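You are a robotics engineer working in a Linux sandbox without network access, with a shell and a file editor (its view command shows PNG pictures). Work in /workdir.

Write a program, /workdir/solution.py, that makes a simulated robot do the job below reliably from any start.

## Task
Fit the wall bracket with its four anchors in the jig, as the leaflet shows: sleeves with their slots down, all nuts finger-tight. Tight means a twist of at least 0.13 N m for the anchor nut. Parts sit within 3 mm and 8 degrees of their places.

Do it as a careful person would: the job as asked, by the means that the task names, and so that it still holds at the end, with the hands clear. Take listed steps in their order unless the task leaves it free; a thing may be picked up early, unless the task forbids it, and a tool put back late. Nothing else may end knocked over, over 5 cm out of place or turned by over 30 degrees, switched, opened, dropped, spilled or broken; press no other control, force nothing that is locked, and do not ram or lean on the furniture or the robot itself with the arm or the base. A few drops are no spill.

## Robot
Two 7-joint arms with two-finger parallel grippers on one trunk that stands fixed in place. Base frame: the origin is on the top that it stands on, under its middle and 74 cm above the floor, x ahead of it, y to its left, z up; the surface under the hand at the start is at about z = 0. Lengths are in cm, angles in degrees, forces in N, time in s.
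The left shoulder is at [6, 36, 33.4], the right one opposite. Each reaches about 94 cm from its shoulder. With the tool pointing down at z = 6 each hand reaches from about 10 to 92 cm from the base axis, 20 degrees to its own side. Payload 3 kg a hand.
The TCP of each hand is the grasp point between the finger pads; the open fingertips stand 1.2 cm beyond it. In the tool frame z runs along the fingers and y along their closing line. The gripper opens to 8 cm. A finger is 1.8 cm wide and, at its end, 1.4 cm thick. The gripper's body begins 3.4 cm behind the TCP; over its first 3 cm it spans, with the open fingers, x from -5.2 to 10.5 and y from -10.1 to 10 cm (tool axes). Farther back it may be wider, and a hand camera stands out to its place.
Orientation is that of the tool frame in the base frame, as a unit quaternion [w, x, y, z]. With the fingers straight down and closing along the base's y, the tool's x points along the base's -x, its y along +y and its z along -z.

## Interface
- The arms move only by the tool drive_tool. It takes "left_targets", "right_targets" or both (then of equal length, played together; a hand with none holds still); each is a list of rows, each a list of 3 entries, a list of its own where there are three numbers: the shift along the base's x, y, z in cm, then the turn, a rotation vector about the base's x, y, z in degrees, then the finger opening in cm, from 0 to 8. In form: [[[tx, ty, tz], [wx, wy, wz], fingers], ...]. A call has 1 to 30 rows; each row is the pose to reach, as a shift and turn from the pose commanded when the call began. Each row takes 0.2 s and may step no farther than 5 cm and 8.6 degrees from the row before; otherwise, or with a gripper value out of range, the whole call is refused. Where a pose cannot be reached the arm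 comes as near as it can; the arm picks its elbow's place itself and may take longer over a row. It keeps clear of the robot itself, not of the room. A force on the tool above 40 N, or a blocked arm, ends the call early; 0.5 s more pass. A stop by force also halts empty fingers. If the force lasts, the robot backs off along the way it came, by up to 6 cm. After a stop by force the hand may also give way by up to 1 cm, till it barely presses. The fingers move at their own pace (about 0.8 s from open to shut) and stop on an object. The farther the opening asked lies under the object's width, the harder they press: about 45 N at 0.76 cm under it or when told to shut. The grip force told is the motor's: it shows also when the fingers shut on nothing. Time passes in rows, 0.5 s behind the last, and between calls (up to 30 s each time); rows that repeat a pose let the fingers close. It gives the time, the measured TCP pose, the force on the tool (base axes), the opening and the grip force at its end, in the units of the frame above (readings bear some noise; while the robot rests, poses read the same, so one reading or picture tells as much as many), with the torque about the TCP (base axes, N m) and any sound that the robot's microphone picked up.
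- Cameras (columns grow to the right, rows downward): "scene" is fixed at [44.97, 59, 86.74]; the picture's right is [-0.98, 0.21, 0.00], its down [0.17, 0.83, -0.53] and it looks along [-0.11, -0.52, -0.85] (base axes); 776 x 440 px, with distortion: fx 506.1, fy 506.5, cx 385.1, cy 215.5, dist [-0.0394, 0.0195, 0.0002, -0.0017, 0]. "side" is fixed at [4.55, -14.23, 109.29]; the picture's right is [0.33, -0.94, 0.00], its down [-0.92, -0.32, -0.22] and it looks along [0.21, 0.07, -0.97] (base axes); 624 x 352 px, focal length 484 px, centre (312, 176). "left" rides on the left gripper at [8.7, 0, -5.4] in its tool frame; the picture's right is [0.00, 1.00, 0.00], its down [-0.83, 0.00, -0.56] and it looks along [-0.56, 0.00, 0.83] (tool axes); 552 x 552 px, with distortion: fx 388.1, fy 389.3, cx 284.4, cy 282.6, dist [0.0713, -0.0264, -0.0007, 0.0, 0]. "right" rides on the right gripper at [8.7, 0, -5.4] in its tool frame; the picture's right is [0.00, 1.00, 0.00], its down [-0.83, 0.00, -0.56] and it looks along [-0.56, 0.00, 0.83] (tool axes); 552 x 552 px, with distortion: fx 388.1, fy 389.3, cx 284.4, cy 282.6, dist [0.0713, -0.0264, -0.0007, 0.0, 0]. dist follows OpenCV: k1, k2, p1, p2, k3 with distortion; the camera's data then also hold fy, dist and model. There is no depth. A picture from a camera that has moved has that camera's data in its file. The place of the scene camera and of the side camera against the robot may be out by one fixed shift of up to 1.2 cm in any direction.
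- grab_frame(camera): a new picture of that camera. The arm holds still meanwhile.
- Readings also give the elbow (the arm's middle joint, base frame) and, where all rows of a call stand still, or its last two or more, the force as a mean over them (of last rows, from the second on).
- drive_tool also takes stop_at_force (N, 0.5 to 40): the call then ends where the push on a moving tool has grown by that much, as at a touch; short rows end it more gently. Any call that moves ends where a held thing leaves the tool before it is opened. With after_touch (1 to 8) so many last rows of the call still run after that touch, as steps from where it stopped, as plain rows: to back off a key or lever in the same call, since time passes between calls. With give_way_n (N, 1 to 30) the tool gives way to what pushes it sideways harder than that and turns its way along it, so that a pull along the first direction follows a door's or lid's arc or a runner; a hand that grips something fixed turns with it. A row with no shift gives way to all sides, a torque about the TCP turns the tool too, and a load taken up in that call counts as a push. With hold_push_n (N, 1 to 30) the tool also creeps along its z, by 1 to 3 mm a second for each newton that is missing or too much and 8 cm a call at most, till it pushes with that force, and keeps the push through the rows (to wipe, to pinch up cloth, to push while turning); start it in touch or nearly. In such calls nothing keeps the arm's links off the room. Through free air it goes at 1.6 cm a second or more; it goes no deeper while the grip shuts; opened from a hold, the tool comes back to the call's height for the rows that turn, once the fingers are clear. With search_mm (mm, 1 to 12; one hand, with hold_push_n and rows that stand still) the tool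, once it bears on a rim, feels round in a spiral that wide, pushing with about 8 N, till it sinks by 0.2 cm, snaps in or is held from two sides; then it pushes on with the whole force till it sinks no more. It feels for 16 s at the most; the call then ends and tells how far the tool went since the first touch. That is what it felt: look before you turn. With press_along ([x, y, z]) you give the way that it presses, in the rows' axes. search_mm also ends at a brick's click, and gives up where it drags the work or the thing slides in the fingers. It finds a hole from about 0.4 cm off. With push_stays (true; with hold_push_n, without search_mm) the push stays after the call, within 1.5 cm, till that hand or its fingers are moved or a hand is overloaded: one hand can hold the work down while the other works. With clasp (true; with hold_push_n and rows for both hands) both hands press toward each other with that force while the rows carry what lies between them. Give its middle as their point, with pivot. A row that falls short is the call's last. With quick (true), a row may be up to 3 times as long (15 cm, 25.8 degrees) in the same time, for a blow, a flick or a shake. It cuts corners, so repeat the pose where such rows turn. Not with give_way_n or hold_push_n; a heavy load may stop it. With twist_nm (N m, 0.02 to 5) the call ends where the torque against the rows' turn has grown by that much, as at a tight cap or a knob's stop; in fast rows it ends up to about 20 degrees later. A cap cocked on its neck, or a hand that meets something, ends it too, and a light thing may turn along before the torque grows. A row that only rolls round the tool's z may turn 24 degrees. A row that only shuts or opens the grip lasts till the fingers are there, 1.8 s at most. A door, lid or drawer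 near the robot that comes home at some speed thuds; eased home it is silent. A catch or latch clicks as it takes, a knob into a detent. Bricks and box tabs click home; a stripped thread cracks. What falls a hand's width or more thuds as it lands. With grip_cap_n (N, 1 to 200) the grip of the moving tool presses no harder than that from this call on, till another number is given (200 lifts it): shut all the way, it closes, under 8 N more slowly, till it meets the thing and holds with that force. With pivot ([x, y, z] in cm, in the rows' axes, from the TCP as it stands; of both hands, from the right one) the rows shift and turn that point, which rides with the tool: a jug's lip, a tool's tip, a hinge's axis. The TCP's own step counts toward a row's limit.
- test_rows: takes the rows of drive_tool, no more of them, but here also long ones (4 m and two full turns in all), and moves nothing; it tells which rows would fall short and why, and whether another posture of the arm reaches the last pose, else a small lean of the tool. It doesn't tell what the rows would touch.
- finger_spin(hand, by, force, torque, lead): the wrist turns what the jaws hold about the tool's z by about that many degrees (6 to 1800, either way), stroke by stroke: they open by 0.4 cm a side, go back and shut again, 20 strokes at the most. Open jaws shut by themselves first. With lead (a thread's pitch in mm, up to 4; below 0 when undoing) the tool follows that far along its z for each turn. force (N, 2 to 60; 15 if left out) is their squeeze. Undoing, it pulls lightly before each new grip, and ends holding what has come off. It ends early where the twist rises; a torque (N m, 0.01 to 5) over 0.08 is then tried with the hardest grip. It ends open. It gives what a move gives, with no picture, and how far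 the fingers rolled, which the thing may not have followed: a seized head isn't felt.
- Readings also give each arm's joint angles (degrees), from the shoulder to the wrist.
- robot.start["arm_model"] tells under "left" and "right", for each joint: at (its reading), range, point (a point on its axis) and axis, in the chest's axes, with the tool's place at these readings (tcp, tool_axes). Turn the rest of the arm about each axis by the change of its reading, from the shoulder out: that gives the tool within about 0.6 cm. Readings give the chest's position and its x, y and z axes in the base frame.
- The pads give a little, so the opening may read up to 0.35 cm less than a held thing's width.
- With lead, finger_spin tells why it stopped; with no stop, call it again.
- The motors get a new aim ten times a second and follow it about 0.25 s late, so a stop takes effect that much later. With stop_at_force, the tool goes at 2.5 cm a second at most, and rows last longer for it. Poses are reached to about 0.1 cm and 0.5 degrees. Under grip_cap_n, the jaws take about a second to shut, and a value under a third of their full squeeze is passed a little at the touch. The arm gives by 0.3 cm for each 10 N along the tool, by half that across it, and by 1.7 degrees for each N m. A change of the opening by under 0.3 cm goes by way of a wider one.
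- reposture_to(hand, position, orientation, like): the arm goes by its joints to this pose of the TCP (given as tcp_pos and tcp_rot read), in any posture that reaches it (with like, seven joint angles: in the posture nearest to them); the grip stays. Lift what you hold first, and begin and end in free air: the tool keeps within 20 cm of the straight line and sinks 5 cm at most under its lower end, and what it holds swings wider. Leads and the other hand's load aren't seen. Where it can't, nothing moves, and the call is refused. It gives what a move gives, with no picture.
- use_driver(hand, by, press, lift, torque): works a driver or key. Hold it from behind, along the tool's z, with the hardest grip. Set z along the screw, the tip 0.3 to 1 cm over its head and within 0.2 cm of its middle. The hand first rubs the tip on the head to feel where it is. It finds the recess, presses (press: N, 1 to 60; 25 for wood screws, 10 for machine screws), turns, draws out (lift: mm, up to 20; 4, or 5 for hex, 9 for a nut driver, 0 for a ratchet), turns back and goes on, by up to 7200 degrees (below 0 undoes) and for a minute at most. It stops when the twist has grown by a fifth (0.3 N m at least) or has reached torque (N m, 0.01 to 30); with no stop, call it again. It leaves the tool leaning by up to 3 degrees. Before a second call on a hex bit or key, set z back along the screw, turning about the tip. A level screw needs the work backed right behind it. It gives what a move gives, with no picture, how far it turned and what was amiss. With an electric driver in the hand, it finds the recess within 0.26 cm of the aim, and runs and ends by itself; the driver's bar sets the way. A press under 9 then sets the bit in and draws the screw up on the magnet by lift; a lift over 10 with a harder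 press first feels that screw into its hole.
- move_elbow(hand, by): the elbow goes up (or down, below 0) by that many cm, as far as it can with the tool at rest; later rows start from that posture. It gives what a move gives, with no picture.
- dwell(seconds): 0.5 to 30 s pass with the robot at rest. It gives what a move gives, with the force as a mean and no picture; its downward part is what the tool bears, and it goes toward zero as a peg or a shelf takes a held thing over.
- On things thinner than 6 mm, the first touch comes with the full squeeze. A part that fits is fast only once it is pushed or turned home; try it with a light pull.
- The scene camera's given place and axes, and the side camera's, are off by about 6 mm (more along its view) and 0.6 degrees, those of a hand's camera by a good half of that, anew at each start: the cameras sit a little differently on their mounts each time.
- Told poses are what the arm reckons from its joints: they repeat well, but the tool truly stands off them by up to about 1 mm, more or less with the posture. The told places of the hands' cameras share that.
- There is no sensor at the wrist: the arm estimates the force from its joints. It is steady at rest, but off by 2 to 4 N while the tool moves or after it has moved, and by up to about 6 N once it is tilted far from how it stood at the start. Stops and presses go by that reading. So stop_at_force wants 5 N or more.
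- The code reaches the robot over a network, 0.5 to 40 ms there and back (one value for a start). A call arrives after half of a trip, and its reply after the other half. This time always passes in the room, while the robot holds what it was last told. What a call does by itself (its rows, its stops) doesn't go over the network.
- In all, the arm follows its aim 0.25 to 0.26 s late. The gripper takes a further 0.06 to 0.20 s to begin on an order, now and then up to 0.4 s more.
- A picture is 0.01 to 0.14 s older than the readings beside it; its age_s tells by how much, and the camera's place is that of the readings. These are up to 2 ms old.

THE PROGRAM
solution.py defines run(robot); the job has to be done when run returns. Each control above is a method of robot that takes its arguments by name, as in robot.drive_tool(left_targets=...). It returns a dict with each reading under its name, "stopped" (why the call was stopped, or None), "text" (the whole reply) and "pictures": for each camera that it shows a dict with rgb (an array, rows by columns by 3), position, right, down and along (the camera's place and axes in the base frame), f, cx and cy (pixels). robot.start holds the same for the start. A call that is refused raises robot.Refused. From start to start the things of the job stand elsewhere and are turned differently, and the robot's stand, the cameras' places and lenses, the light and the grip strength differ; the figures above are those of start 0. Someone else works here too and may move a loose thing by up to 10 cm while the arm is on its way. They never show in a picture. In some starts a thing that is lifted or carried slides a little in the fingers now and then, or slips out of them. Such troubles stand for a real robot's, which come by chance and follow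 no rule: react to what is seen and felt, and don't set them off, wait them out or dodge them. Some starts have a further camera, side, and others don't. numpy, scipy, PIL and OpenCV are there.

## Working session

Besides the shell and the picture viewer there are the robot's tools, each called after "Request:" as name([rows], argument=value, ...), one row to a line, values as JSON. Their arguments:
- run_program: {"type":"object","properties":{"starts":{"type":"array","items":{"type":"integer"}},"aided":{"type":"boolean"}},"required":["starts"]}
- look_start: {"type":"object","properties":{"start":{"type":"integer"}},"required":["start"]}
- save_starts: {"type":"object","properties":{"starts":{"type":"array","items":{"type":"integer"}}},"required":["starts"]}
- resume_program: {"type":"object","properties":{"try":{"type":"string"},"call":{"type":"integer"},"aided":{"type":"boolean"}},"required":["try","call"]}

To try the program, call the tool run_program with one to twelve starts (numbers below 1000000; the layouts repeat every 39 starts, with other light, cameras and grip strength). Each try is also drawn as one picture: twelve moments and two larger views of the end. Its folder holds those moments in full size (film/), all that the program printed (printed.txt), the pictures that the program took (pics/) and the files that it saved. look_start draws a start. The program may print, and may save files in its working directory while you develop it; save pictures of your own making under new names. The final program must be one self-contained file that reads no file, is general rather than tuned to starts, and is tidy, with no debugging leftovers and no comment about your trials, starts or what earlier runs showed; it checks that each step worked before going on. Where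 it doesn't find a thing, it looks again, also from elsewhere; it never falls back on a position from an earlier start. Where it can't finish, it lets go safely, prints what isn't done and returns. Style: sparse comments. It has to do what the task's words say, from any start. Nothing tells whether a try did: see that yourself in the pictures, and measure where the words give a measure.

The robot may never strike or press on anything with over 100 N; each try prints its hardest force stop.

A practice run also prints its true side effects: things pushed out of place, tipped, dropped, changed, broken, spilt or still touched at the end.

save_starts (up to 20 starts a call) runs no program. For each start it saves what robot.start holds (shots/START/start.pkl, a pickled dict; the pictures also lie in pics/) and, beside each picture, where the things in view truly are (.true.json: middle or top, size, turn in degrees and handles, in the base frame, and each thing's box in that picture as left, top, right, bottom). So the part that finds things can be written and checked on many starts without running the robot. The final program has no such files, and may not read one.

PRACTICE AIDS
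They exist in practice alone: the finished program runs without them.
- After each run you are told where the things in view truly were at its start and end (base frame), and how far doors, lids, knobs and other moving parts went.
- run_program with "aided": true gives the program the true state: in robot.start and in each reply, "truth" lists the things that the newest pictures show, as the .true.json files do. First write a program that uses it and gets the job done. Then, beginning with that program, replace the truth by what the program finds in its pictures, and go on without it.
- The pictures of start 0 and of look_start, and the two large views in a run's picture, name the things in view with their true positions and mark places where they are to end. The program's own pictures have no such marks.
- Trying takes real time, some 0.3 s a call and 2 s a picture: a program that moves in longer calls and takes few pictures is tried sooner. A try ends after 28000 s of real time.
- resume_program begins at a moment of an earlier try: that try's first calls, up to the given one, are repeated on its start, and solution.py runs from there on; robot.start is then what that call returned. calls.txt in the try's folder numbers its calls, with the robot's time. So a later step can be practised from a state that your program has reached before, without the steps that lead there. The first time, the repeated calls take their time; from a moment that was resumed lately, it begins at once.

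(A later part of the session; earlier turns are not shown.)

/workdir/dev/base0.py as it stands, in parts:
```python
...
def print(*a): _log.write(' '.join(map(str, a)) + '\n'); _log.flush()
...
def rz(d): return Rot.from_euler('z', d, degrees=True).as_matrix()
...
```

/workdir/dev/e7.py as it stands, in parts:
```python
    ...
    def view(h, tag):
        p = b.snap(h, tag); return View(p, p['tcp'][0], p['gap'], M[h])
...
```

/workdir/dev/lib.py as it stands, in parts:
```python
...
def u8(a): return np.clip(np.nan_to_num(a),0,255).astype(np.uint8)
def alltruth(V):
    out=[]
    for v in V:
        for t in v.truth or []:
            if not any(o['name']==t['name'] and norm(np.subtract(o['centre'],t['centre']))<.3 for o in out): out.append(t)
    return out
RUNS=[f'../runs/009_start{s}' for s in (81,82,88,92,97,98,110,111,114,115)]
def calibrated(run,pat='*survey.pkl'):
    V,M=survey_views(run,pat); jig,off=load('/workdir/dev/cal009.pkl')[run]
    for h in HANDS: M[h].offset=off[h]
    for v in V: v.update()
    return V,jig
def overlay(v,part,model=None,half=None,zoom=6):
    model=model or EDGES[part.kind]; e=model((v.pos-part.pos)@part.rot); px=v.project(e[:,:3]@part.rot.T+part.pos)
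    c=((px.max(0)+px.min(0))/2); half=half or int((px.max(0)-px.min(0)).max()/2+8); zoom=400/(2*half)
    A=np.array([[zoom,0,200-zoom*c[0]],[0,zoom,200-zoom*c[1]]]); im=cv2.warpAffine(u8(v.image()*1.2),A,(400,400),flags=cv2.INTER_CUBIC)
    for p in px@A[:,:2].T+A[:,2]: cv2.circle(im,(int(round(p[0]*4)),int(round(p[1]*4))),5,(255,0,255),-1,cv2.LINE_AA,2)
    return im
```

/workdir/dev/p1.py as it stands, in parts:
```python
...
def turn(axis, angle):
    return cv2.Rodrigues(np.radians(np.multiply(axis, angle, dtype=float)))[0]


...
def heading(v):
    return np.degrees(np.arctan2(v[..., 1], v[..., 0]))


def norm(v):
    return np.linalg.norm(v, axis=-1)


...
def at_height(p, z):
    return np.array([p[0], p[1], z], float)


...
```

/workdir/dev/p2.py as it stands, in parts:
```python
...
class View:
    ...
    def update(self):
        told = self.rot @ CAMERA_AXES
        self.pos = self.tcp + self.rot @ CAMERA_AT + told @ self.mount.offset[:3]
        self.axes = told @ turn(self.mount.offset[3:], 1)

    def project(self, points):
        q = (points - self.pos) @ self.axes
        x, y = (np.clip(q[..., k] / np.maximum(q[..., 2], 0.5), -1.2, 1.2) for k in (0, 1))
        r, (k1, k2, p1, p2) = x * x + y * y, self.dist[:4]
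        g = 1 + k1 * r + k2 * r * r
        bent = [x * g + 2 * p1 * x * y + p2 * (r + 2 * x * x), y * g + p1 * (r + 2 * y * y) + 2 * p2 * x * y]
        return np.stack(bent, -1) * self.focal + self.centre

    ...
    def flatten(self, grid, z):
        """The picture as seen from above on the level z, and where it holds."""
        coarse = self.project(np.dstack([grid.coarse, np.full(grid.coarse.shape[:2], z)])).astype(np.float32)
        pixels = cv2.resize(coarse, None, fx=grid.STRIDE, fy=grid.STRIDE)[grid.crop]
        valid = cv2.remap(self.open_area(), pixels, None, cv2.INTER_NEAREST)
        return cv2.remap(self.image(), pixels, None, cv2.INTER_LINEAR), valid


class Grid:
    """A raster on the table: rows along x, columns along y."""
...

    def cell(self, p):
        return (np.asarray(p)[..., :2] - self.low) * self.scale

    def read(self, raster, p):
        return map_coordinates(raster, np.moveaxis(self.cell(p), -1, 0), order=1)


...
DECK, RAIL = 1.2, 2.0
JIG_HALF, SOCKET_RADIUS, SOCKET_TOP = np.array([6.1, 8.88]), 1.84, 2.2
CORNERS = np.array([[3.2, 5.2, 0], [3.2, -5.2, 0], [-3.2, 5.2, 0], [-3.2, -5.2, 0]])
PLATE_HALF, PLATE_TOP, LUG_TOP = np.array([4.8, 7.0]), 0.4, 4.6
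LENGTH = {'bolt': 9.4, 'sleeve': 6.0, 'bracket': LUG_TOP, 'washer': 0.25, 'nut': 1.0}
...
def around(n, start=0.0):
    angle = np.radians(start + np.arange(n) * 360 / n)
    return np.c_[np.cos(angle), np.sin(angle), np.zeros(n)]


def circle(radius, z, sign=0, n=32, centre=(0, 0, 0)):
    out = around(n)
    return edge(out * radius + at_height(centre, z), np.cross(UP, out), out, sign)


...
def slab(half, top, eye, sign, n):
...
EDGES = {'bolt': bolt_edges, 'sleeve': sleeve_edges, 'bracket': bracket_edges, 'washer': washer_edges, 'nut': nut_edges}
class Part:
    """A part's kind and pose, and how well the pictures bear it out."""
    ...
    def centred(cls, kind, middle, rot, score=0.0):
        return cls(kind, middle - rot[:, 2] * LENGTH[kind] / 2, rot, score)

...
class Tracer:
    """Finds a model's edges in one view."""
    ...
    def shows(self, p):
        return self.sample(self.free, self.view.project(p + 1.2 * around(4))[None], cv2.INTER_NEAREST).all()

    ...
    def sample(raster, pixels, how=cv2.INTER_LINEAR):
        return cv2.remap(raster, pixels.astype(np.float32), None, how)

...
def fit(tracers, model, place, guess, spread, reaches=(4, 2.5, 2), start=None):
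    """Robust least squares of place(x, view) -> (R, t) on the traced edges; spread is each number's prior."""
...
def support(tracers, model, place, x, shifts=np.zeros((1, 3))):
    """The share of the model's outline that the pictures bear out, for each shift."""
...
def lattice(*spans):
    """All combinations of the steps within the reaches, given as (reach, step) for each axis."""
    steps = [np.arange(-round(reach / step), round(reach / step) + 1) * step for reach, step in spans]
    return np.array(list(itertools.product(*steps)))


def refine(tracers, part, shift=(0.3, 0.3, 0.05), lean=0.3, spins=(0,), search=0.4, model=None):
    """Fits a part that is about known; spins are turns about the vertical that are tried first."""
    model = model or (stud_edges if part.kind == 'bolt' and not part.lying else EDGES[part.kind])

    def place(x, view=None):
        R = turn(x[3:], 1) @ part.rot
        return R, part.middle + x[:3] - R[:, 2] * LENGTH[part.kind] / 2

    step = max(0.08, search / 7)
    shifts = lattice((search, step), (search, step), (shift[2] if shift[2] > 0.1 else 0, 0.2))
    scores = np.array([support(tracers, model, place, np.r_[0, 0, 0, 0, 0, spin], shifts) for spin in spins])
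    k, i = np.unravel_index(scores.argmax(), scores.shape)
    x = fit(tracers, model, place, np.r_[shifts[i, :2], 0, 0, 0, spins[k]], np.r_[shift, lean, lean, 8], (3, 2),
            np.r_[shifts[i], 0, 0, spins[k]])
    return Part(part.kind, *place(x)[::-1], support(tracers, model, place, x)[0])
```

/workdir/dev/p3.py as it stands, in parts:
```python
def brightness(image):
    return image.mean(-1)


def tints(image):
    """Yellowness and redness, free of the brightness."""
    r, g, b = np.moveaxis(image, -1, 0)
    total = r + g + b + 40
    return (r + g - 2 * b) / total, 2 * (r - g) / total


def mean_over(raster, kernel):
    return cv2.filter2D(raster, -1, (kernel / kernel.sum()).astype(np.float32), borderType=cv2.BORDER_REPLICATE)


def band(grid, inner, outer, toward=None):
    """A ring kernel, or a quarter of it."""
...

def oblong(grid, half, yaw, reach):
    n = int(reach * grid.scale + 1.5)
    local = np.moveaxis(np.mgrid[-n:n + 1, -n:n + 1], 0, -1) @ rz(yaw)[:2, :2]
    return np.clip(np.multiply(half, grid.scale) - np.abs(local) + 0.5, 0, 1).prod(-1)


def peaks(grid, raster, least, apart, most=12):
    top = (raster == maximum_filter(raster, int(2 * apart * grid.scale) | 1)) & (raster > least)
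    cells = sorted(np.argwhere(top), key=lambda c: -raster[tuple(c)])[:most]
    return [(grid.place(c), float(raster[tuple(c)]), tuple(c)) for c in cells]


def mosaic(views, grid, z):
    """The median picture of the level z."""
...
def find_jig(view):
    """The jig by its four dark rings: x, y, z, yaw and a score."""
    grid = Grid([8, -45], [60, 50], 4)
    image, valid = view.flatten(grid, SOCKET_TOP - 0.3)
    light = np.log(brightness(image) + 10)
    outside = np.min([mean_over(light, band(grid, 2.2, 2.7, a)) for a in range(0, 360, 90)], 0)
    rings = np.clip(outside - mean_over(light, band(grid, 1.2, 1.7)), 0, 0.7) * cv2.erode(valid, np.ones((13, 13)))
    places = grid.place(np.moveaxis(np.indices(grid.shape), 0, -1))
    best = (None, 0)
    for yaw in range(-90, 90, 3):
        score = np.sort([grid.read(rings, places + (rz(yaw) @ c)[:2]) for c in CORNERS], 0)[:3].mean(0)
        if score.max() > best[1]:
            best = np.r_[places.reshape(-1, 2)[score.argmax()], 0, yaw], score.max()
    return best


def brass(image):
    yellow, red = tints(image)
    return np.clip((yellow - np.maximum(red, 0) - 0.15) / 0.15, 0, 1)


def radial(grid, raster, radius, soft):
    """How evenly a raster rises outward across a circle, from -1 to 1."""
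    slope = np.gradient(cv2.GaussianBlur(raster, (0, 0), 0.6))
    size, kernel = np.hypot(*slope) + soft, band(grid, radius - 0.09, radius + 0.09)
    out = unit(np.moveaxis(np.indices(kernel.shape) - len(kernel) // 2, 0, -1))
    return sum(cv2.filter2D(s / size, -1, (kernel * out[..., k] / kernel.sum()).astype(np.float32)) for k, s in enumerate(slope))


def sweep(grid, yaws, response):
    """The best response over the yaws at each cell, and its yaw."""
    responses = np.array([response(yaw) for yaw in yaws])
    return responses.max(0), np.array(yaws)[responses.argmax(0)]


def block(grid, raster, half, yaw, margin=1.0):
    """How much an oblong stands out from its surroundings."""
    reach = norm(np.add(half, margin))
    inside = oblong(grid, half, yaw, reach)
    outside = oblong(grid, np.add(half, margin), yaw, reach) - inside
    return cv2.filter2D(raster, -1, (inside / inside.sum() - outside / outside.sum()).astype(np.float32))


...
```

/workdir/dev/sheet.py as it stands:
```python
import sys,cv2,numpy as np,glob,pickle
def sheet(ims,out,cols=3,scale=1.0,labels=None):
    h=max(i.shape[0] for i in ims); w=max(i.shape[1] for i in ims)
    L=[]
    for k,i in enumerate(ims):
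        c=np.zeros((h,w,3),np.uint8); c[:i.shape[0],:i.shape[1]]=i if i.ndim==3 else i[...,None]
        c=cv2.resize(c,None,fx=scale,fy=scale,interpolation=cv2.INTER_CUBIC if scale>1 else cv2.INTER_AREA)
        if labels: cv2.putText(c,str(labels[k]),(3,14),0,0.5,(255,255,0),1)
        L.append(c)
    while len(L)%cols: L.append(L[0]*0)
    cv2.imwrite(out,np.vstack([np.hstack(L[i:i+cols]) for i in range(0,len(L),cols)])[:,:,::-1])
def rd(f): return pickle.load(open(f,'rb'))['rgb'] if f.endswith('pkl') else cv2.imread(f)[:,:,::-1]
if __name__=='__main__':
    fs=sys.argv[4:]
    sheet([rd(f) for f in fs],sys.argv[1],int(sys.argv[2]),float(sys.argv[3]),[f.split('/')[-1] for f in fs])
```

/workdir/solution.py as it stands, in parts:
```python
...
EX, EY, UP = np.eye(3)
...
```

View /tmp/a.png

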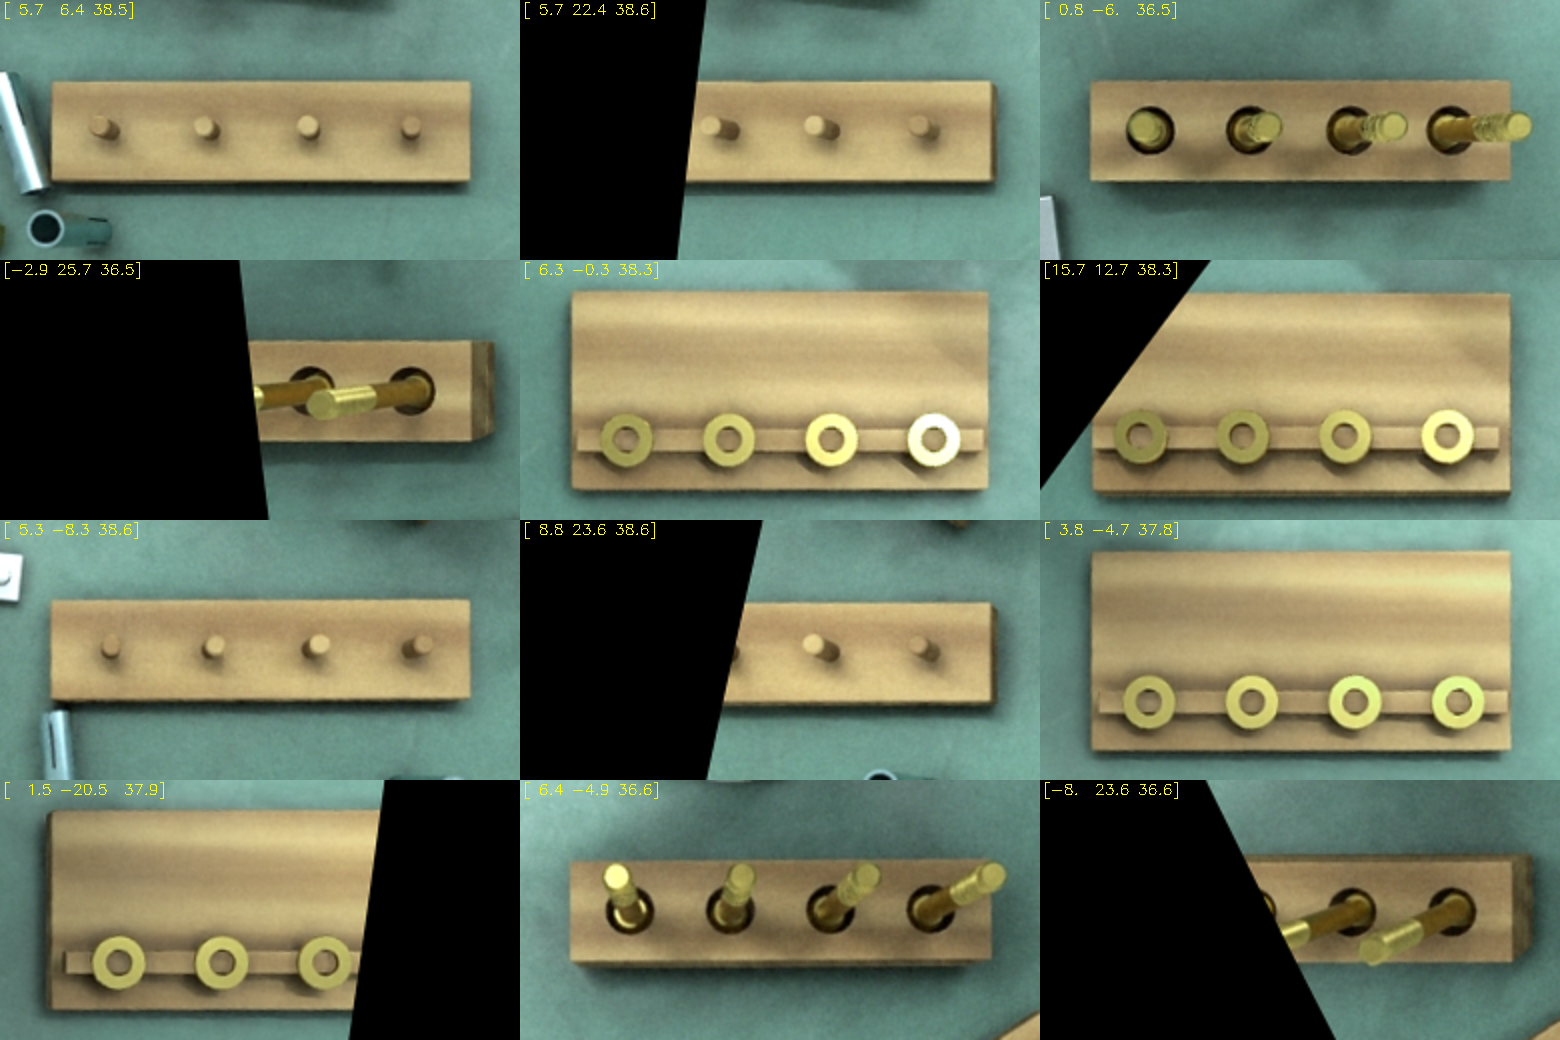

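```bash
cd /workdir/dev; python - <<'E'
s=open('p2.py').read()
a=s.index('def refine(')
s=s[:a]+'''def model_of(part):
    return stud_edges if part.kind == 'bolt' and not part.lying else EDGES[part.kind]


def seek(tracers, guesses, reach=0.4, rise=0.0, model=None):
    """The guesses, each shifted to where the pictures bear it out best, the best one first."""
    step = max(0.08, reach / 6)
    shifts, out = lattice((reach, step), (reach, step), (rise, 0.2)), []
    for part in guesses:
        scores = support(tracers, model or model_of(part), lambda x, view: (part.rot, part.pos), None, shifts)
        out.append(Part(part.kind, part.pos + shifts[scores.argmax()], part.rot, scores.max()))
    return sorted(out, key=lambda part: -part.score)


def refine(tracers, part, rise=0.05, lean=0.3, model=None):
    """Fits a part that is about known; rise and lean tell how free its height and its tilt are."""
    model = model or model_of(part)

    def place(x, view=None):
        R = turn(x[3:], 1) @ part.rot
        return R, part.middle + x[:3] - R[:, 2] * LENGTH[part.kind] / 2

    x = fit(tracers, model, place, np.zeros(6), [0.3, 0.3, rise, lean, lean, 8], (3.5, 2.5, 2))
    return Part(part.kind, *place(x)[::-1], support(tracers, model, place, x)[0])


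def spun(part, angles):
    return [Part.centred(part.kind, part.middle, rz(a) @ part.rot) for a in angles]


def flipped(part):
    return Part.centred(part.kind, part.middle, part.rot @ turn(EX, 180), part.score)


def slot_side(tracers, sleeve):
    """Above zero where the sleeve's slots show at its own lower end, below where they show at the other."""
    total = 0.0
    for tracer in tracers:
        eye = (tracer.view.pos - sleeve.pos) @ sleeve.rot
        if norm(eye[:2]) < 0.3 * abs(eye[2] - 3):
            continue
        ring = 0.8 * around(90, heading(eye) - 52)[:27]
        dips = []
        for heights in ((0.3, 1.7), (4.3, 5.7), (2.5, 3.5)):
            points = ring[:, None] + np.linspace(*heights, 10)[:, None] * UP
            pixels = tracer.view.project(points @ sleeve.rot.T + sleeve.pos)
            free = tracer.sample(tracer.free, pixels, cv2.INTER_NEAREST).all()
            shade = np.median(np.log(tracer.sample(tracer.smooth, pixels).mean(2) + 10), 1)
            dips.append(np.minimum(shade[:-8], shade[8:]) - shade[4:-4] if free else np.full(19, np.nan))
        total += np.nan_to_num(np.max(dips[0] - dips[2].clip(0)) - np.max(dips[1] - dips[2].clip(0)))
    return total
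'''
open('p2.py','w').write(s)
s=open('p3.py').read()
s=s.replace('''def oblong(grid, half, yaw, reach):
    n = int(reach * grid.scale + 1.5)
    local = np.moveaxis(np.mgrid[-n:n + 1, -n:n + 1], 0, -1) @ rz(yaw)[:2, :2]
    return np.clip(np.multiply(half, grid.scale) - np.abs(local) + 0.5, 0, 1).prod(-1)
''','''def oblong(grid, half, yaw, reach, middle=(0, 0)):
    n = int(reach * grid.scale + 1.5)
    local = np.moveaxis(np.mgrid[-n:n + 1, -n:n + 1], 0, -1) @ rz(yaw)[:2, :2] - np.multiply(middle, grid.scale)
    return np.clip(np.multiply(half, grid.scale) - np.abs(local) + 0.5, 0, 1).prod(-1)
''')
s=s.replace('''    cells = sorted(np.argwhere(top), key=lambda c: -raster[tuple(c)])[:most]
    return [(grid.place(c), float(raster[tuple(c)]), tuple(c)) for c in cells]
''','''    cells = []
    for cell in sorted(np.argwhere(top), key=lambda c: -raster[tuple(c)]):
        if len(cells) < most and all(norm(cell - other) > apart * grid.scale for other in cells):
            cells.append(cell)
    return [(grid.place(c), tuple(c)) for c in cells]
''')
s=s.replace("    places = grid.place(np.moveaxis(np.indices(grid.shape), 0, -1))\n","    places = grid.places()\n")
a=s.index('def block(')
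s=s[:a]+'''def block(grid, raster, half, yaw, margin=1.0, middle=(0, 0), open_side=0.0):
    """How much an oblong stands out from its surroundings; open_side leaves out the margin beyond its +x side."""
    reach = norm(np.add(half, margin) + np.abs(middle))
    inside = oblong(grid, half, yaw, reach, middle)
    outside = oblong(grid, np.add(half, [margin - open_side / 2, margin]), yaw, reach, np.subtract(middle, [open_side / 2, 0])) - inside
    return cv2.filter2D(raster, -1, (inside / inside.sum() - outside / outside.sum()).astype(np.float32))


def on_its_side(yaw, rise=0.0):
    return rz(yaw) @ turn(EY, 90 - rise)


def within(p, place, half):
    """Whether points lie in the oblong that has its middle and yaw at place."""
    return (np.abs((np.asarray(p)[..., :2] - place[:2]) @ rz(place[3])[:2, :2]) < half).all(-1)


BOARDS = {'washers': (np.array([5.0, 10.5]), DECK), 'rack': (np.array([2.5, 10.5]), 3.2), 'pegs': (np.array([2.5, 10.5]), DECK)}
STATIONS = np.outer([-7.5, -2.5, 2.5, 7.5], EY)
LEAFLET_HALF, LEAFLET_SLOPE = np.array([10.5, 21.0]), 57.0
LEAST_SCORE = {'bolt': 0.36, 'sleeve': 0.45, 'bracket': 0.35, 'washer': 0.5, 'nut': 0.5}


def board_edges(name):
    half, top = BOARDS[name]
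    holes = [circle(1.17, top, 1, 12, p) for p in STATIONS if name == 'rack']
    edges = np.vstack([slab(half, top, np.zeros(3), 0, 24)] + holes)
    return lambda eye: edges


class Survey:
    """Finds the things on the table in a set of views."""

    def __init__(self, views, low, high, jig, bases):
        self.views, self.tracers = views, [Tracer(v) for v in views]
        self.grid, self.rough, self.levels = Grid(low, high, 6), Grid(low, high, 3), {}
        self.jig, self.boards, self.parts = jig, {}, []
        self.leaflet = self.find_leaflet()
        places = self.grid.places()
        self.table = np.all([norm(places - base[:2]) > radius for base, radius in bases], 0)
        if self.leaflet is not None:
            self.table &= ~within(places, self.leaflet, LEAFLET_HALF)
        self.find_boards()

    def find_parts(self, known=()):
        """The parts besides the known ones."""
        self.parts = list(known)
        for finder in (self.standing_bolts, self.bracket, self.standing_sleeves, self.lying_bolts, self.lying_sleeves, self.rings):
            for part in sorted(finder(), key=lambda part: -part.score):
                if part.score > LEAST_SCORE[part.kind] and not self.taken(part.middle):
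                    self.parts.append(part)
        return self.parts[len(known):]

    def level(self, z):
        if z not in self.levels:
            self.levels[z] = mosaic(self.views, self.grid, z)
        return self.levels[z]

    def taken(self, p, room=1.3):
        """Whether a part that was found before fills this place."""
        for part in self.parts:
            if part.kind == 'bracket':
                if p[2] < part.pos[2] + 0.5 and part.pos[2] < 5 and within(p, np.r_[part.pos, part.yaw], PLATE_HALF):
                    return True
            else:
                along = np.clip((p - part.pos) @ part.axis, -2 * (not part.lying), LENGTH[part.kind] + 2 * (not part.lying))
                if norm(p - part.pos - along * part.axis) < room:
                    return True
        return False

    def floors(self, p):
        """The levels on which a thing may rest at this place."""
        out = {0.0}
        if within(p, self.jig, JIG_HALF + 0.5):
            out = {DECK} | (out if not within(p, self.jig, JIG_HALF - 0.5) else set())
        for name, place in self.boards.items():
            half, top = BOARDS[name]
            if within(p, place, half + 0.5):
                out = {top} | (out if not within(p, place, half - 0.5) else set()) | ({RAIL} if name == 'washers' else set())
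        return sorted(out)

    def watching(self, p, most=4):
        """The nearest views that show a point."""
        return sorted((t for t in self.tracers if t.shows(p)), key=lambda t: norm(t.view.pos - p))[:most]

    def best(self, guesses, reach=0.4, **freedom):
        """The guess that the views bear out best, fitted."""
        tracers = self.watching(guesses[0].middle)
        if not tracers:
            return guesses[0]
        return refine(tracers, seek(tracers, guesses, reach)[0], **freedom)

    def find_leaflet(self):
        image = self.level(0.7)[::2, ::2]
        white = np.clip((brightness(image) - 110) / 30, 0, 1) * np.clip(2 - np.abs(tints(image)[1] + 0.03) / 0.06, 0, 1)
        white *= np.clip(2 - np.abs(tints(image)[0]) / 0.08, 0, 1)
        score, yaws = sweep(range(-40, 41, 2), lambda yaw: block(self.rough, white, (0.8, 21), yaw, 1.0, (0.8, 0), 1.0))
        for p, cell in peaks(self.rough, score * (self.rough.places()[..., 0] > 30), 0.4, 5, 1):
            return np.r_[at_height(p, 0) + rz(yaws[cell]) @ EX * LEAFLET_HALF[0], yaws[cell]]

    def find_boards(self):
        wood = np.clip((tints(self.level(2.1)[::2, ::2])[0] - 0.12) / 0.08, 0, 1) * self.table[::2, ::2]
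        for names in (['washers'], ['rack', 'pegs'], ['rack', 'pegs']):
            names = [name for name in names if name not in self.boards]
            half = BOARDS[names[0]][0]
            score, yaws = sweep(range(-90, 90, 3), lambda yaw: block(self.rough, wood, half, yaw))
            for p, cell in peaks(self.rough, score, 0.55, 5, 1):
                fits, tracers = {}, self.watching(at_height(p, 1), 6)
                for name in names if tracers else ():
                    x = fit(tracers, board_edges(name), upright, [*p, 0, yaws[cell]], [1, 1, 0.05, 3], (7, 5, 3, 2))
                    fits[support(tracers, board_edges(name), upright, x)[0]] = name, x
                    wood *= ~within(self.rough.places(), x, half + 0.3)
                if fits:
                    self.boards.update([fits[max(fits)]])

    def standing_bolts(self):
        columns = np.min([mean_over(brass(self.level(z)), band(self.grid, 0, 0.45)) for z in (6.0, 7.2, 10.0)], 0)
        columns -= 0.5 * mean_over(brass(self.level(10.0)), band(self.grid, 0.8, 1.2))
        holes = [self.jig[:3] + CORNERS @ rz(self.jig[3]).T]
        holes += [x[:3] + STATIONS @ rz(x[3]).T for name, x in self.boards.items() if name == 'rack']
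        for p, _ in peaks(self.grid, columns * self.table, 0.3, 1.5, 10):
            floors = [DECK] if norm(np.vstack(holes)[:, :2] - p).min() < 1 else [f for f in self.floors(p) if f == 0]
            if floors and not self.taken(at_height(p, 6)):
                yield self.best([Part('bolt', at_height(p, floor)) for floor in floors])

    def standing_sleeves(self):
        for floor in (0.0, DECK):
            image = self.level(floor + LENGTH['sleeve'])
            ring = radial(self.grid, np.log(brightness(image) + 20), 0.6, 0.03)
            ring -= mean_over(np.clip(tints(image)[0] * 5, 0, 1), band(self.grid, 0.6, 0.8))
            for p, _ in peaks(self.grid, ring * self.table, 0.3, 1.5, 16):
                if floor in self.floors(p) and not self.taken(at_height(p, 4)):
                    yield self.best([Part('sleeve', at_height(p, floor))], 0.25)

    def bars(self, kind, mask):
        """Places and yaws of what may be a lying bolt or sleeve."""
        for z in (0.7, 2.1):
            raster = cv2.resize(mask(self.level(z)) * self.table, self.rough.shape[::-1], interpolation=cv2.INTER_AREA)
            score, yaws = sweep(range(0, 180, 8), lambda yaw: block(self.rough, raster, (LENGTH[kind] / 2, 0.7), yaw, 0.7))
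            for p, cell in peaks(self.rough, score, 0.4, 2, 5):
                for floor in self.floors(p):
                    if abs(floor + 0.8 - z) < 0.9 and not self.taken(at_height(p, floor + 0.8)):
                        yield at_height(p, floor + 0.8), yaws[cell]

    def lying_bolts(self):
        for p, yaw in self.bars('bolt', brass):
            guesses = [Part.centred('bolt', p, on_its_side(yaw + a + b, -2.4)) for a in (0, 180) for b in (-4, 0, 4)]
            yield self.best(guesses, 0.7, rise=0.3, lean=4)

    def lying_sleeves(self):
        def steel(image):
            usual = cv2.medianBlur(image.clip(0, 255).astype(np.uint8), 35)
            return np.clip(norm(image - usual) / 25 - 0.6, 0, 1) * np.clip(-tints(image)[0] / 0.02, 0, 1) * (brightness(image) > 60)

        for p, yaw in self.bars('sleeve', steel):
            part = self.best([Part.centred('sleeve', p, on_its_side(yaw + a)) for a in (-5, 0, 5)], 0.6, rise=0.1, lean=2)
            yield part if slot_side(self.watching(p), part) > 0 else flipped(part)

    def rings(self):
        """Nuts and washers."""
        blobs = []
        for z in (0.7, 2.1):
            gold = brass(self.level(z))
            blobs.append(mean_over(gold, band(self.grid, 0, 1.15)) - mean_over(gold, band(self.grid, 1.5, 2.0)))
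        for p, _ in peaks(self.grid, np.max(blobs, 0) * self.table, 0.15, 1.5, 24):
            floors = [floor for floor in self.floors(p) if not self.taken(at_height(p, floor + 0.5), 1.7)]
            guesses = [Part('washer', at_height(p, floor)) for floor in floors]
            guesses += [Part('nut', at_height(p, floor), rz(a)) for floor in floors for a in range(0, 60, 15)]
            if not guesses:
                continue
            part = self.best(guesses, 0.5)
            if part.score < 0.65:
                edgewise = [Part.centred('nut', at_height(p, floor + 0.95), on_its_side(a)) for floor in floors for a in range(0, 180, 20)]
                others = [self.best(edgewise, 0.5), self.best([part], 0.2, rise=0.3, lean=15)]
                part = max([part] + others, key=lambda other: other.score + 0.05 * (other is part))
            yield part

    def bracket(self):
        image = self.level(0.7)[::2, ::2]
        dark = np.clip((85 - brightness(image)) / 30, 0, 1) * np.clip((tints(image)[1] + 0.14) / 0.08, 0, 1)
        dark *= (brightness(image) > 0) * self.table[::2, ::2]
        score, yaws = sweep(range(0, 180, 5), lambda yaw: block(self.rough, dark, PLATE_HALF, yaw))
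        for p, cell in peaks(self.rough, score, 0.3, 5, 1):
            guesses = [Part('bracket', at_height(p, floor), rz(yaws[cell] + a)) for floor in (0, DECK) for a in range(-4, 5, 2)]
            part = self.best(guesses, 0.7)
            loose = self.best([part], 0.3, rise=0.5, lean=8)
            yield loose if loose.score > part.score + 0.05 else part
'''
s=s.replace('def sweep(grid, yaws, response)','def sweep(yaws, response)')
open('p3.py','w').write(s)
s=open('p2.py').read()
s=s.replace('''    def cell(self, p):''','''    def places(self):
        return self.place(np.moveaxis(np.indices(self.shape), 0, -1))

    def cell(self, p):''')
open('p2.py','w').write(s)
E
cat >> lib.py <<'E'
NAME={'anchor nut':'nut','anchor washer':'washer','slotted sleeve':'sleeve','anchor bolt':'bolt','wall bracket':'bracket'}
BASES=[(np.array([6.44,36]),8.0),(np.array([6.44,-36]),8.0),(np.array([.6,0]),6.0)]
E
cat > t.py <<'E'
from lib import *
for run in RUNS[int(sys.argv[1])::2]:
    V,jig=calibrated(run); T=[t for t in alltruth(V) if t['name'] in NAME]; t0=time.time()
    S=Survey(V,[-4,jig[1]-61],[64,jig[1]+61],jig,BASES); print('==',run,S.leaflet,S.boards,'%.1f'%(time.time()-t0))
    P=S.find_parts(); good=[];bad=[]
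    for p in P:
        m=[t for t in T if NAME[t['name']]==p.kind and norm(p.middle-t['centre'])<.45]
        if m: good.append('%s%.2f'%(p.kind[0],p.score)+(' (tilt %.0f/%d yaw %.0f/%d %.2f)'%(p.tilt,m[0]['tilt'],p.yaw,m[0]['yaw'],slot_side(S.watching(p.middle),p) if p.kind=='sleeve' else 0) if p.tilt>3 or m[0]['tilt'] else '[%.1f]'%slot_side(S.watching(p.middle),p) if p.kind=='sleeve' else '')); m[0]['hit']=1
        else: bad.append('%s%.2f%s T%.0f'%(p.kind,p.score,np.round(p.middle,1),p.tilt))
    print('  %.1fs'%(time.time()-t0),' '.join(good),'\n  EXTRA',' '.join(bad))
    print('  MISSED',[(t['name'],t['centre'],t['tilt']) for t in T if 'hit' not in t])
E
(python t.py 0 > /tmp/o0 & python t.py 1 > /tmp/o1; wait); cat /tmp/o0 /tmp/o1
```

```text
== ../runs/009_start81 [61.5  23.34  0.    0.  ] {'washers': array([13.74, -0.13, -0.11,  4.63]), 'pegs': array([39.21, 47.54, -0.19, 20.91]), 'rack': array([21.06, 41.67, -0.12,  8.27])} 4.0
  9.5s b0.57 b0.50 b0.47 b0.41 b0.60 s0.68[0.1] s0.66[0.1] s0.63[0.2] s0.63[0.4] w0.88 w0.88 w0.84 w0.84 n0.81 n0.79 n0.72 (tilt 0/18 yaw 41/165 0.00) 
  EXTRA nut0.74[42.6 17.1  0.5] T0
  MISSED []
== ../runs/009_start88 [61.83 10.63  0.    0.  ] {'washers': array([ 18.13, -14.09,  -0.12, -13.83]), 'pegs': array([30.39, 37.08, -0.14, -9.81]), 'rack': array([ 14.47,  19.94,  -0.08, -34.97])} 3.7
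  9.4s b0.74 b0.72 b0.68 b0.60 b0.59 s0.68[-0.0] s0.68[0.3] s0.65[0.3] w0.79 n0.76 w0.76 n0.75 w0.75 w0.73 n0.71 
  EXTRA nut0.77[41.2 10.4  0.5] T0
  MISSED [('slotted sleeve', [37.4, 41.6, 0.8], 90)]
== ../runs/009_start97 [ 54.6   -6.24   0.   -12.  ] {'washers': array([ 20.9 , -39.88,  -0.12,   3.9 ]), 'pegs': array([35.55, 13.48, -0.14, -0.01]), 'rack': array([ 15.65,  14.48,  -0.09, -32.29])} 3.6
  9.7s b0.72 b0.68 b0.65 b0.65 b0.52 s0.73[0.2] s0.68[0.2] s0.65[0.2] s0.64[0.2] n0.81 n0.78 w0.74 w0.74 w0.70 n0.67 w0.60 
  EXTRA nut0.80[ 15.7 -24.9   0.4] T0
  MISSED []
== ../runs/009_start110 [59.83 20.3   0.   -2.  ] {'washers': array([ 26.91, -17.1 ,  -0.14,  13.42]), 'pegs': array([37.86, 29.46, -0.24, -8.9 ]), 'rack': array([23.43, 34.54, -0.22, 16.06])} 3.5
  10.3s b0.49 b0.45 b0.40 b0.37 b0.56 s0.66[0.1] s0.61[0.5] s0.57[0.5] n0.80 n0.80 n0.78 w0.75 w0.73 w0.71 w0.60 
  EXTRA nut0.72[ 23.8 -15.    1.6] T0
  MISSED [('slotted sleeve', [44.7, 40.7, 0.8], 90)]
== ../runs/009_start114 [54.14  1.32  0.    4.  ] {'washers': array([ 23.13, -39.8 ,  -0.14,  16.88]), 'pegs': array([30.23, 13.74, -0.2 , -0.66]), 'rack': array([17.15, 15.24, -0.17, 35.48])} 3.5
  11.3s b0.68 b0.63 b0.60 b0.57 b0.54 s0.68[0.3] s0.67[0.0] s0.65[0.3] n0.77 w0.69 w0.67 w0.65 n0.61 w0.58 
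  EXTRA nut0.76[ 14.4 -17.6   0.5] T0
  MISSED [('slotted sleeve', [35.8, 8.6, 0.8], 90), ('anchor nut', [29.8, -1.7, 1.0], 90)]
== ../runs/009_start82 [59.73 19.26  0.   -8.  ] {'washers': array([18.9 , -1.69, -0.02, 36.03]), 'pegs': array([35.54, 43.5 , -0.14,  0.02]), 'rack': array([24.06, 40.02, -0.11, -6.85])} 3.4
  9.2s b0.59 b0.57 b0.53 b0.51 b0.61 s0.72[0.0] s0.66[0.4] s0.64[0.7] s0.52 (tilt 91/90 yaw 15/-73 0.44) w0.83 n0.79 n0.78 w0.78 n0.76 w0.76 w0.76 
  EXTRA nut0.78[40.5  7.4  0.5] T0
  MISSED []
== ../runs/009_start92 [59.16 29.98  0.   -2.  ] {'washers': array([19.45, -9.78, -0.16, 10.67]), 'pegs': array([35.51, 43.54, -0.15,  0.1 ]), 'rack': array([26.32, 45.26, -0.1 ,  7.92])} 3.2
  9.1s b0.57 b0.57 b0.57 b0.56 b0.58 s0.74[0.4] s0.68[0.6] s0.66[0.3] s0.61[0.3] n0.83 n0.81 w0.79 w0.76 w0.76 w0.72 n0.56 (tilt 1/90 yaw 35/85 0.00) 
  EXTRA nut0.79[ 34.6 -19.4   0.5] T0
  MISSED []
== ../runs/009_start98 [57.73 16.22  0.   -8.  ] {'washers': array([ 19.61, -20.21,  -0.15,   8.2 ]), 'pegs': array([34.59, 31.47, -0.19,  6.18]), 'rack': array([ 20.15,  31.18,  -0.11, -26.87])} 3.8
  10.9s b0.64 b0.56 b0.50 b0.43 b0.61 s0.68[0.4] s0.67[0.3] s0.64[0.3] n0.78 w0.76 w0.74 n0.73 n0.73 w0.70 w0.69 
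  EXTRA nut0.74[37.8 -9.4  0.5] T0
  MISSED [('slotted sleeve', [41.6, 22.2, 0.8], 90)]
== ../runs/009_start111 [61.83 -7.32  0.    2.  ] {'washers': array([ 26.33, -37.29,  -0.05,   2.32]), 'pegs': array([32.89, 14.4 , -0.18, -4.55]), 'rack': array([ 15.35,   7.85,  -0.08, -14.59])} 3.2
  10.2s b0.76 b0.71 b0.68 b0.67 b0.54 s0.64[0.2] s0.64[0.3] s0.63[0.5] n0.81 n0.77 n0.77 w0.75 w0.74 w0.65 w0.62 
  EXTRA nut0.77[ 36.6 -43.6   0.5] T0
  MISSED [('slotted sleeve', [38.8, 14.3, 0.8], 90)]
== ../runs/009_start115 [61.83  1.65  0.    0.  ] {'washers': array([ 26.49, -27.45,  -0.19,   0.02]), 'pegs': array([41.36, 25.4 , -0.17, 12.63]), 'rack': array([ 20.77,  24.05,  -0.07, -30.86])} 3.2
  9.3s b0.64 b0.61 b0.54 b0.49 b0.61 s0.69[0.2] s0.68[0.2] s0.59[0.3] n0.82 n0.79 w0.76 w0.75 w0.74 w0.70 n0.70 
  EXTRA nut0.76[ 40.3 -35.2   0.5] T0
  MISSED [('slotted sleeve', [39.3, 38.8, 0.8], 90)]
```

```bash
cd /workdir/dev; cat > t.py <<'E'
from lib import *
rows=[]
for run in RUNS[:10]:
    V,jig=calibrated(run); T=alltruth(V)
    for t in [t for t in T if 5<t['tilt']<170]:
        c=t['centre']; r=4.5 if 'sleeve' in t['name'] else 2.25; g=Grid([c[0]-r,c[1]-r],[c[0]+r,c[1]+r],90/r); row=[u8(mosaic(V,g,.7)*1.2)[:180,:180]]
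        for v in sorted(V,key=lambda v:norm(v.pos[:2]-c[:2])):
            im,ok=v.flatten(g,c[2])
            if ok[90,90]: row.append(u8(im*1.2)[:180,:180])
        row=(row+[np.zeros((180,180,3),np.uint8)]*8)[:5]; rows.append(np.hstack(row))
sheet(rows,'/tmp/a.png',2,.95)
E
python t.py
```

```text
(no output)
```

View /tmp/a.png

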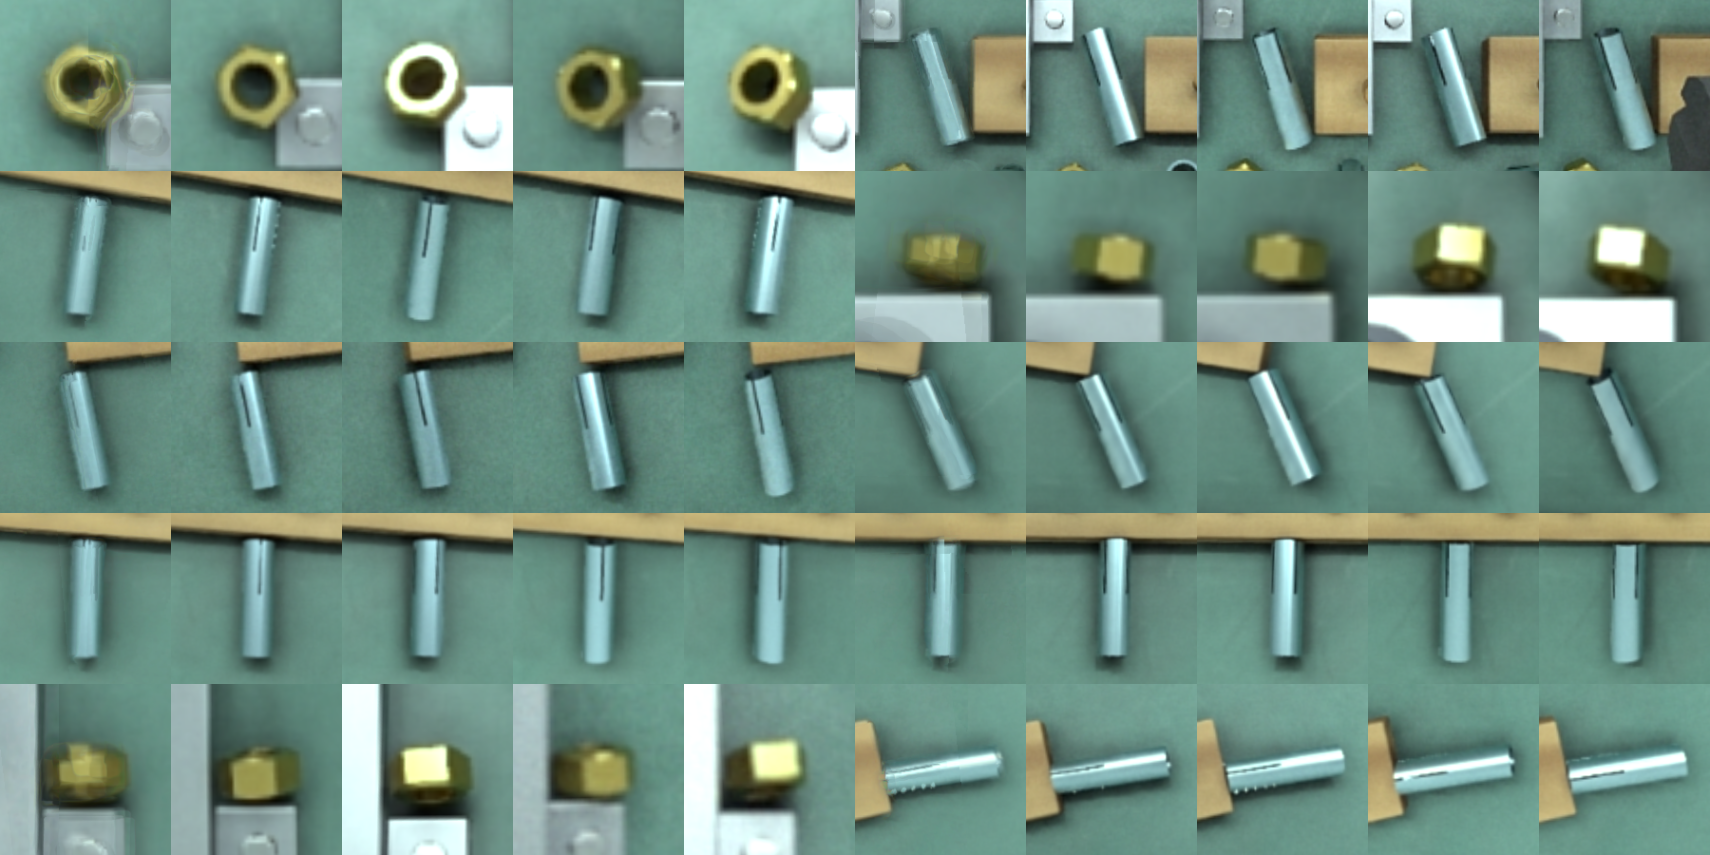

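```bash
cd /workdir/dev; python - <<'E'
s=open('p2.py').read()
a=s.index('        dips = []'); 
s=s[:a]+'''        points = ring[:, None] + np.r_[np.linspace(0.3, 2.4, 12), np.linspace(3.6, 5.7, 12)][:, None] * UP
        pixels = tracer.view.project(points @ sleeve.rot.T + sleeve.pos)
        if tracer.sample(tracer.free, pixels, cv2.INTER_NEAREST).all():
            shade = np.median(np.log(tracer.sample(tracer.smooth, pixels).mean(2) + 10).reshape(-1, 2, 12), 2)
            dips = np.minimum(shade[:-8], shade[8:]) - shade[4:-4]
            total += dips[:, 0].max() - dips[:, 1].max()
    return total
'''
s=s.replace("ring = 0.8 * around(90, heading(eye) - 52)[:27]","ring = 0.8 * around(90, heading(eye) - 64)[:33]")
open('p2.py','w').write(s)
E
cat > t.py <<'E'
from lib import *
ims=[]
for run in RUNS[:10]:
    V,jig=calibrated(run); T=alltruth(V)
    for t in [t for t in T if 5<t['tilt']<170]:
        c=np.array(t['centre']); S=Survey(V,c[:2]-14,c[:2]+14,jig,BASES)
        if 'sleeve' in t['name']:
            image=S.level(.7); usual = cv2.medianBlur(image.clip(0, 255).astype(np.uint8), 35); i=(84,84)
            print(run,image[i],usual[i],tints(image[i]))
            for p in S.lying_sleeves(): print('    ',p.middle,c,p.score,p.yaw,t['yaw'],slot_side(S.watching(c),p))
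            p=S.best([Part.centred('sleeve',c,on_its_side(t['yaw']+90))]); print('   truth',p.middle,p.score,slot_side(S.watching(c),p))
        else:
            for p in S.rings():
                if norm(p.middle-c)<2: print(run,p.kind,p.middle,c,p.score,p.tilt)
            tr=S.watching(c)
            p=S.best([Part.centred('nut',c,on_its_side(a)) for a in range(0,180,20)]) if t['tilt']>50 else S.best([Part.centred('nut',c,turn(around(8)[k],18)@rz(a)) for a in range(0,60,15) for k in range(8)],lean=10,rise=.2)
            print('   truth',p.middle,p.score,p.tilt); ims+=[overlay(t.view,p) for t in tr]
sheet(ims,'/tmp/a.png',4,.7)
E
python t.py
```

```text
../runs/009_start81 nut [30.88  6.21  0.53] [30.9  6.3  0.8] 0.7184144252198473 0.06237699852419223
   truth [30.92  6.27  0.66] 0.7890502616835593 16.44137737891846
../runs/009_start82 [120. 159. 162.] [ 78 109  94] (np.float32(-0.09355509), np.float32(-0.16216215))
     [35.74 31.02  0.75] [35.6 31.3  0.8] 0.51869396776916 14.920403748707685 -73.0 0.31638575
     [25.9  19.2   0.84] [35.6 31.3  0.8] 0.15419470853372497 74.15879193746203 -73.0 0.051423073
     [26.61 24.21  0.83] [35.6 31.3  0.8] 0.28368568582777015 -104.1948582260491 -73.0 0.009184837
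     [34.19 17.7   2.07] [35.6 31.3  0.8] 0.11252610102598658 -93.483429454591 -73.0 0.00048017502
     [35.24 26.    1.94] [35.6 31.3  0.8] 0.25978346907685534 -173.8628384684732 -73.0 0.009167671
   truth [35.67 31.29  0.76] 0.5753286172943746 0.5474701
../runs/009_start88 [134.  172.5 176. ] [ 83 117 108] (np.float32(-0.08708134), np.float32(-0.14736842))
   truth [37.38 41.5   0.79] 0.5681777291622012 -1.0011969
../runs/009_start92 nut [24.81 25.73  0.9 ] [24.8 25.7  1. ] 0.5634722080299828 90.0084650912502
   truth [24.81 25.73  0.94] 0.5580032198729155 90.00891510853215
../runs/009_start98 [120.5 163.5 168. ] [ 75 108  98] (np.float32(-0.10569106), np.float32(-0.17479675))
     [45.54  9.26  0.7 ] [41.6 22.2  0.8] 0.19833564417514288 -97.66828292573884 101.0 0.050866127
   truth [41.7  22.18  0.81] 0.5628169729191168 -1.1043401
../runs/009_start110 [111. 147. 149.] [ 74 106  97] (np.float32(-0.08948546), np.float32(-0.16107382))
     [48.95 30.78  0.81] [44.7 40.7  0.8] 0.16435496685876913 -91.24722254239771 -66.0 0.02200365
   truth [44.89 40.39  0.82] 0.5335598834924108 0.17687702
../runs/009_start111 [127. 169. 173.] [ 79 112 103] (np.float32(-0.09823183), np.float32(-0.16502947))
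   truth [38.79 14.41  0.76] 0.5921017400533458 -0.70724344
../runs/009_start114 [128. 169. 173.] [ 77 109  99] (np.float32(-0.09607843), np.float32(-0.16078432))
     [37.37 -5.11  1.92] [35.8  8.6  0.8] 0.2286369186598985 89.39393105341638 89.0 0.032629967
     [27.3  -5.83  2.09] [35.8  8.6  0.8] 0.2765043463816432 92.84890801108703 89.0 -0.010776997
   truth [35.81  8.83  0.81] 0.5599742876283786 -0.38098192
../runs/009_start114 nut [29.84 -1.71  0.56] [29.8 -1.7  1. ] 0.5020340278387827 0.017139130709386906
   truth [29.9  -1.95  0.97] 0.44860257004872267 89.95856976840291
../runs/009_start115 [133. 174. 175.] [ 85 121 111] (np.float32(-0.08237548), np.float32(-0.15708812))
   truth [39.68 38.9   0.85] 0.5457852907517495 -0.2897284
```

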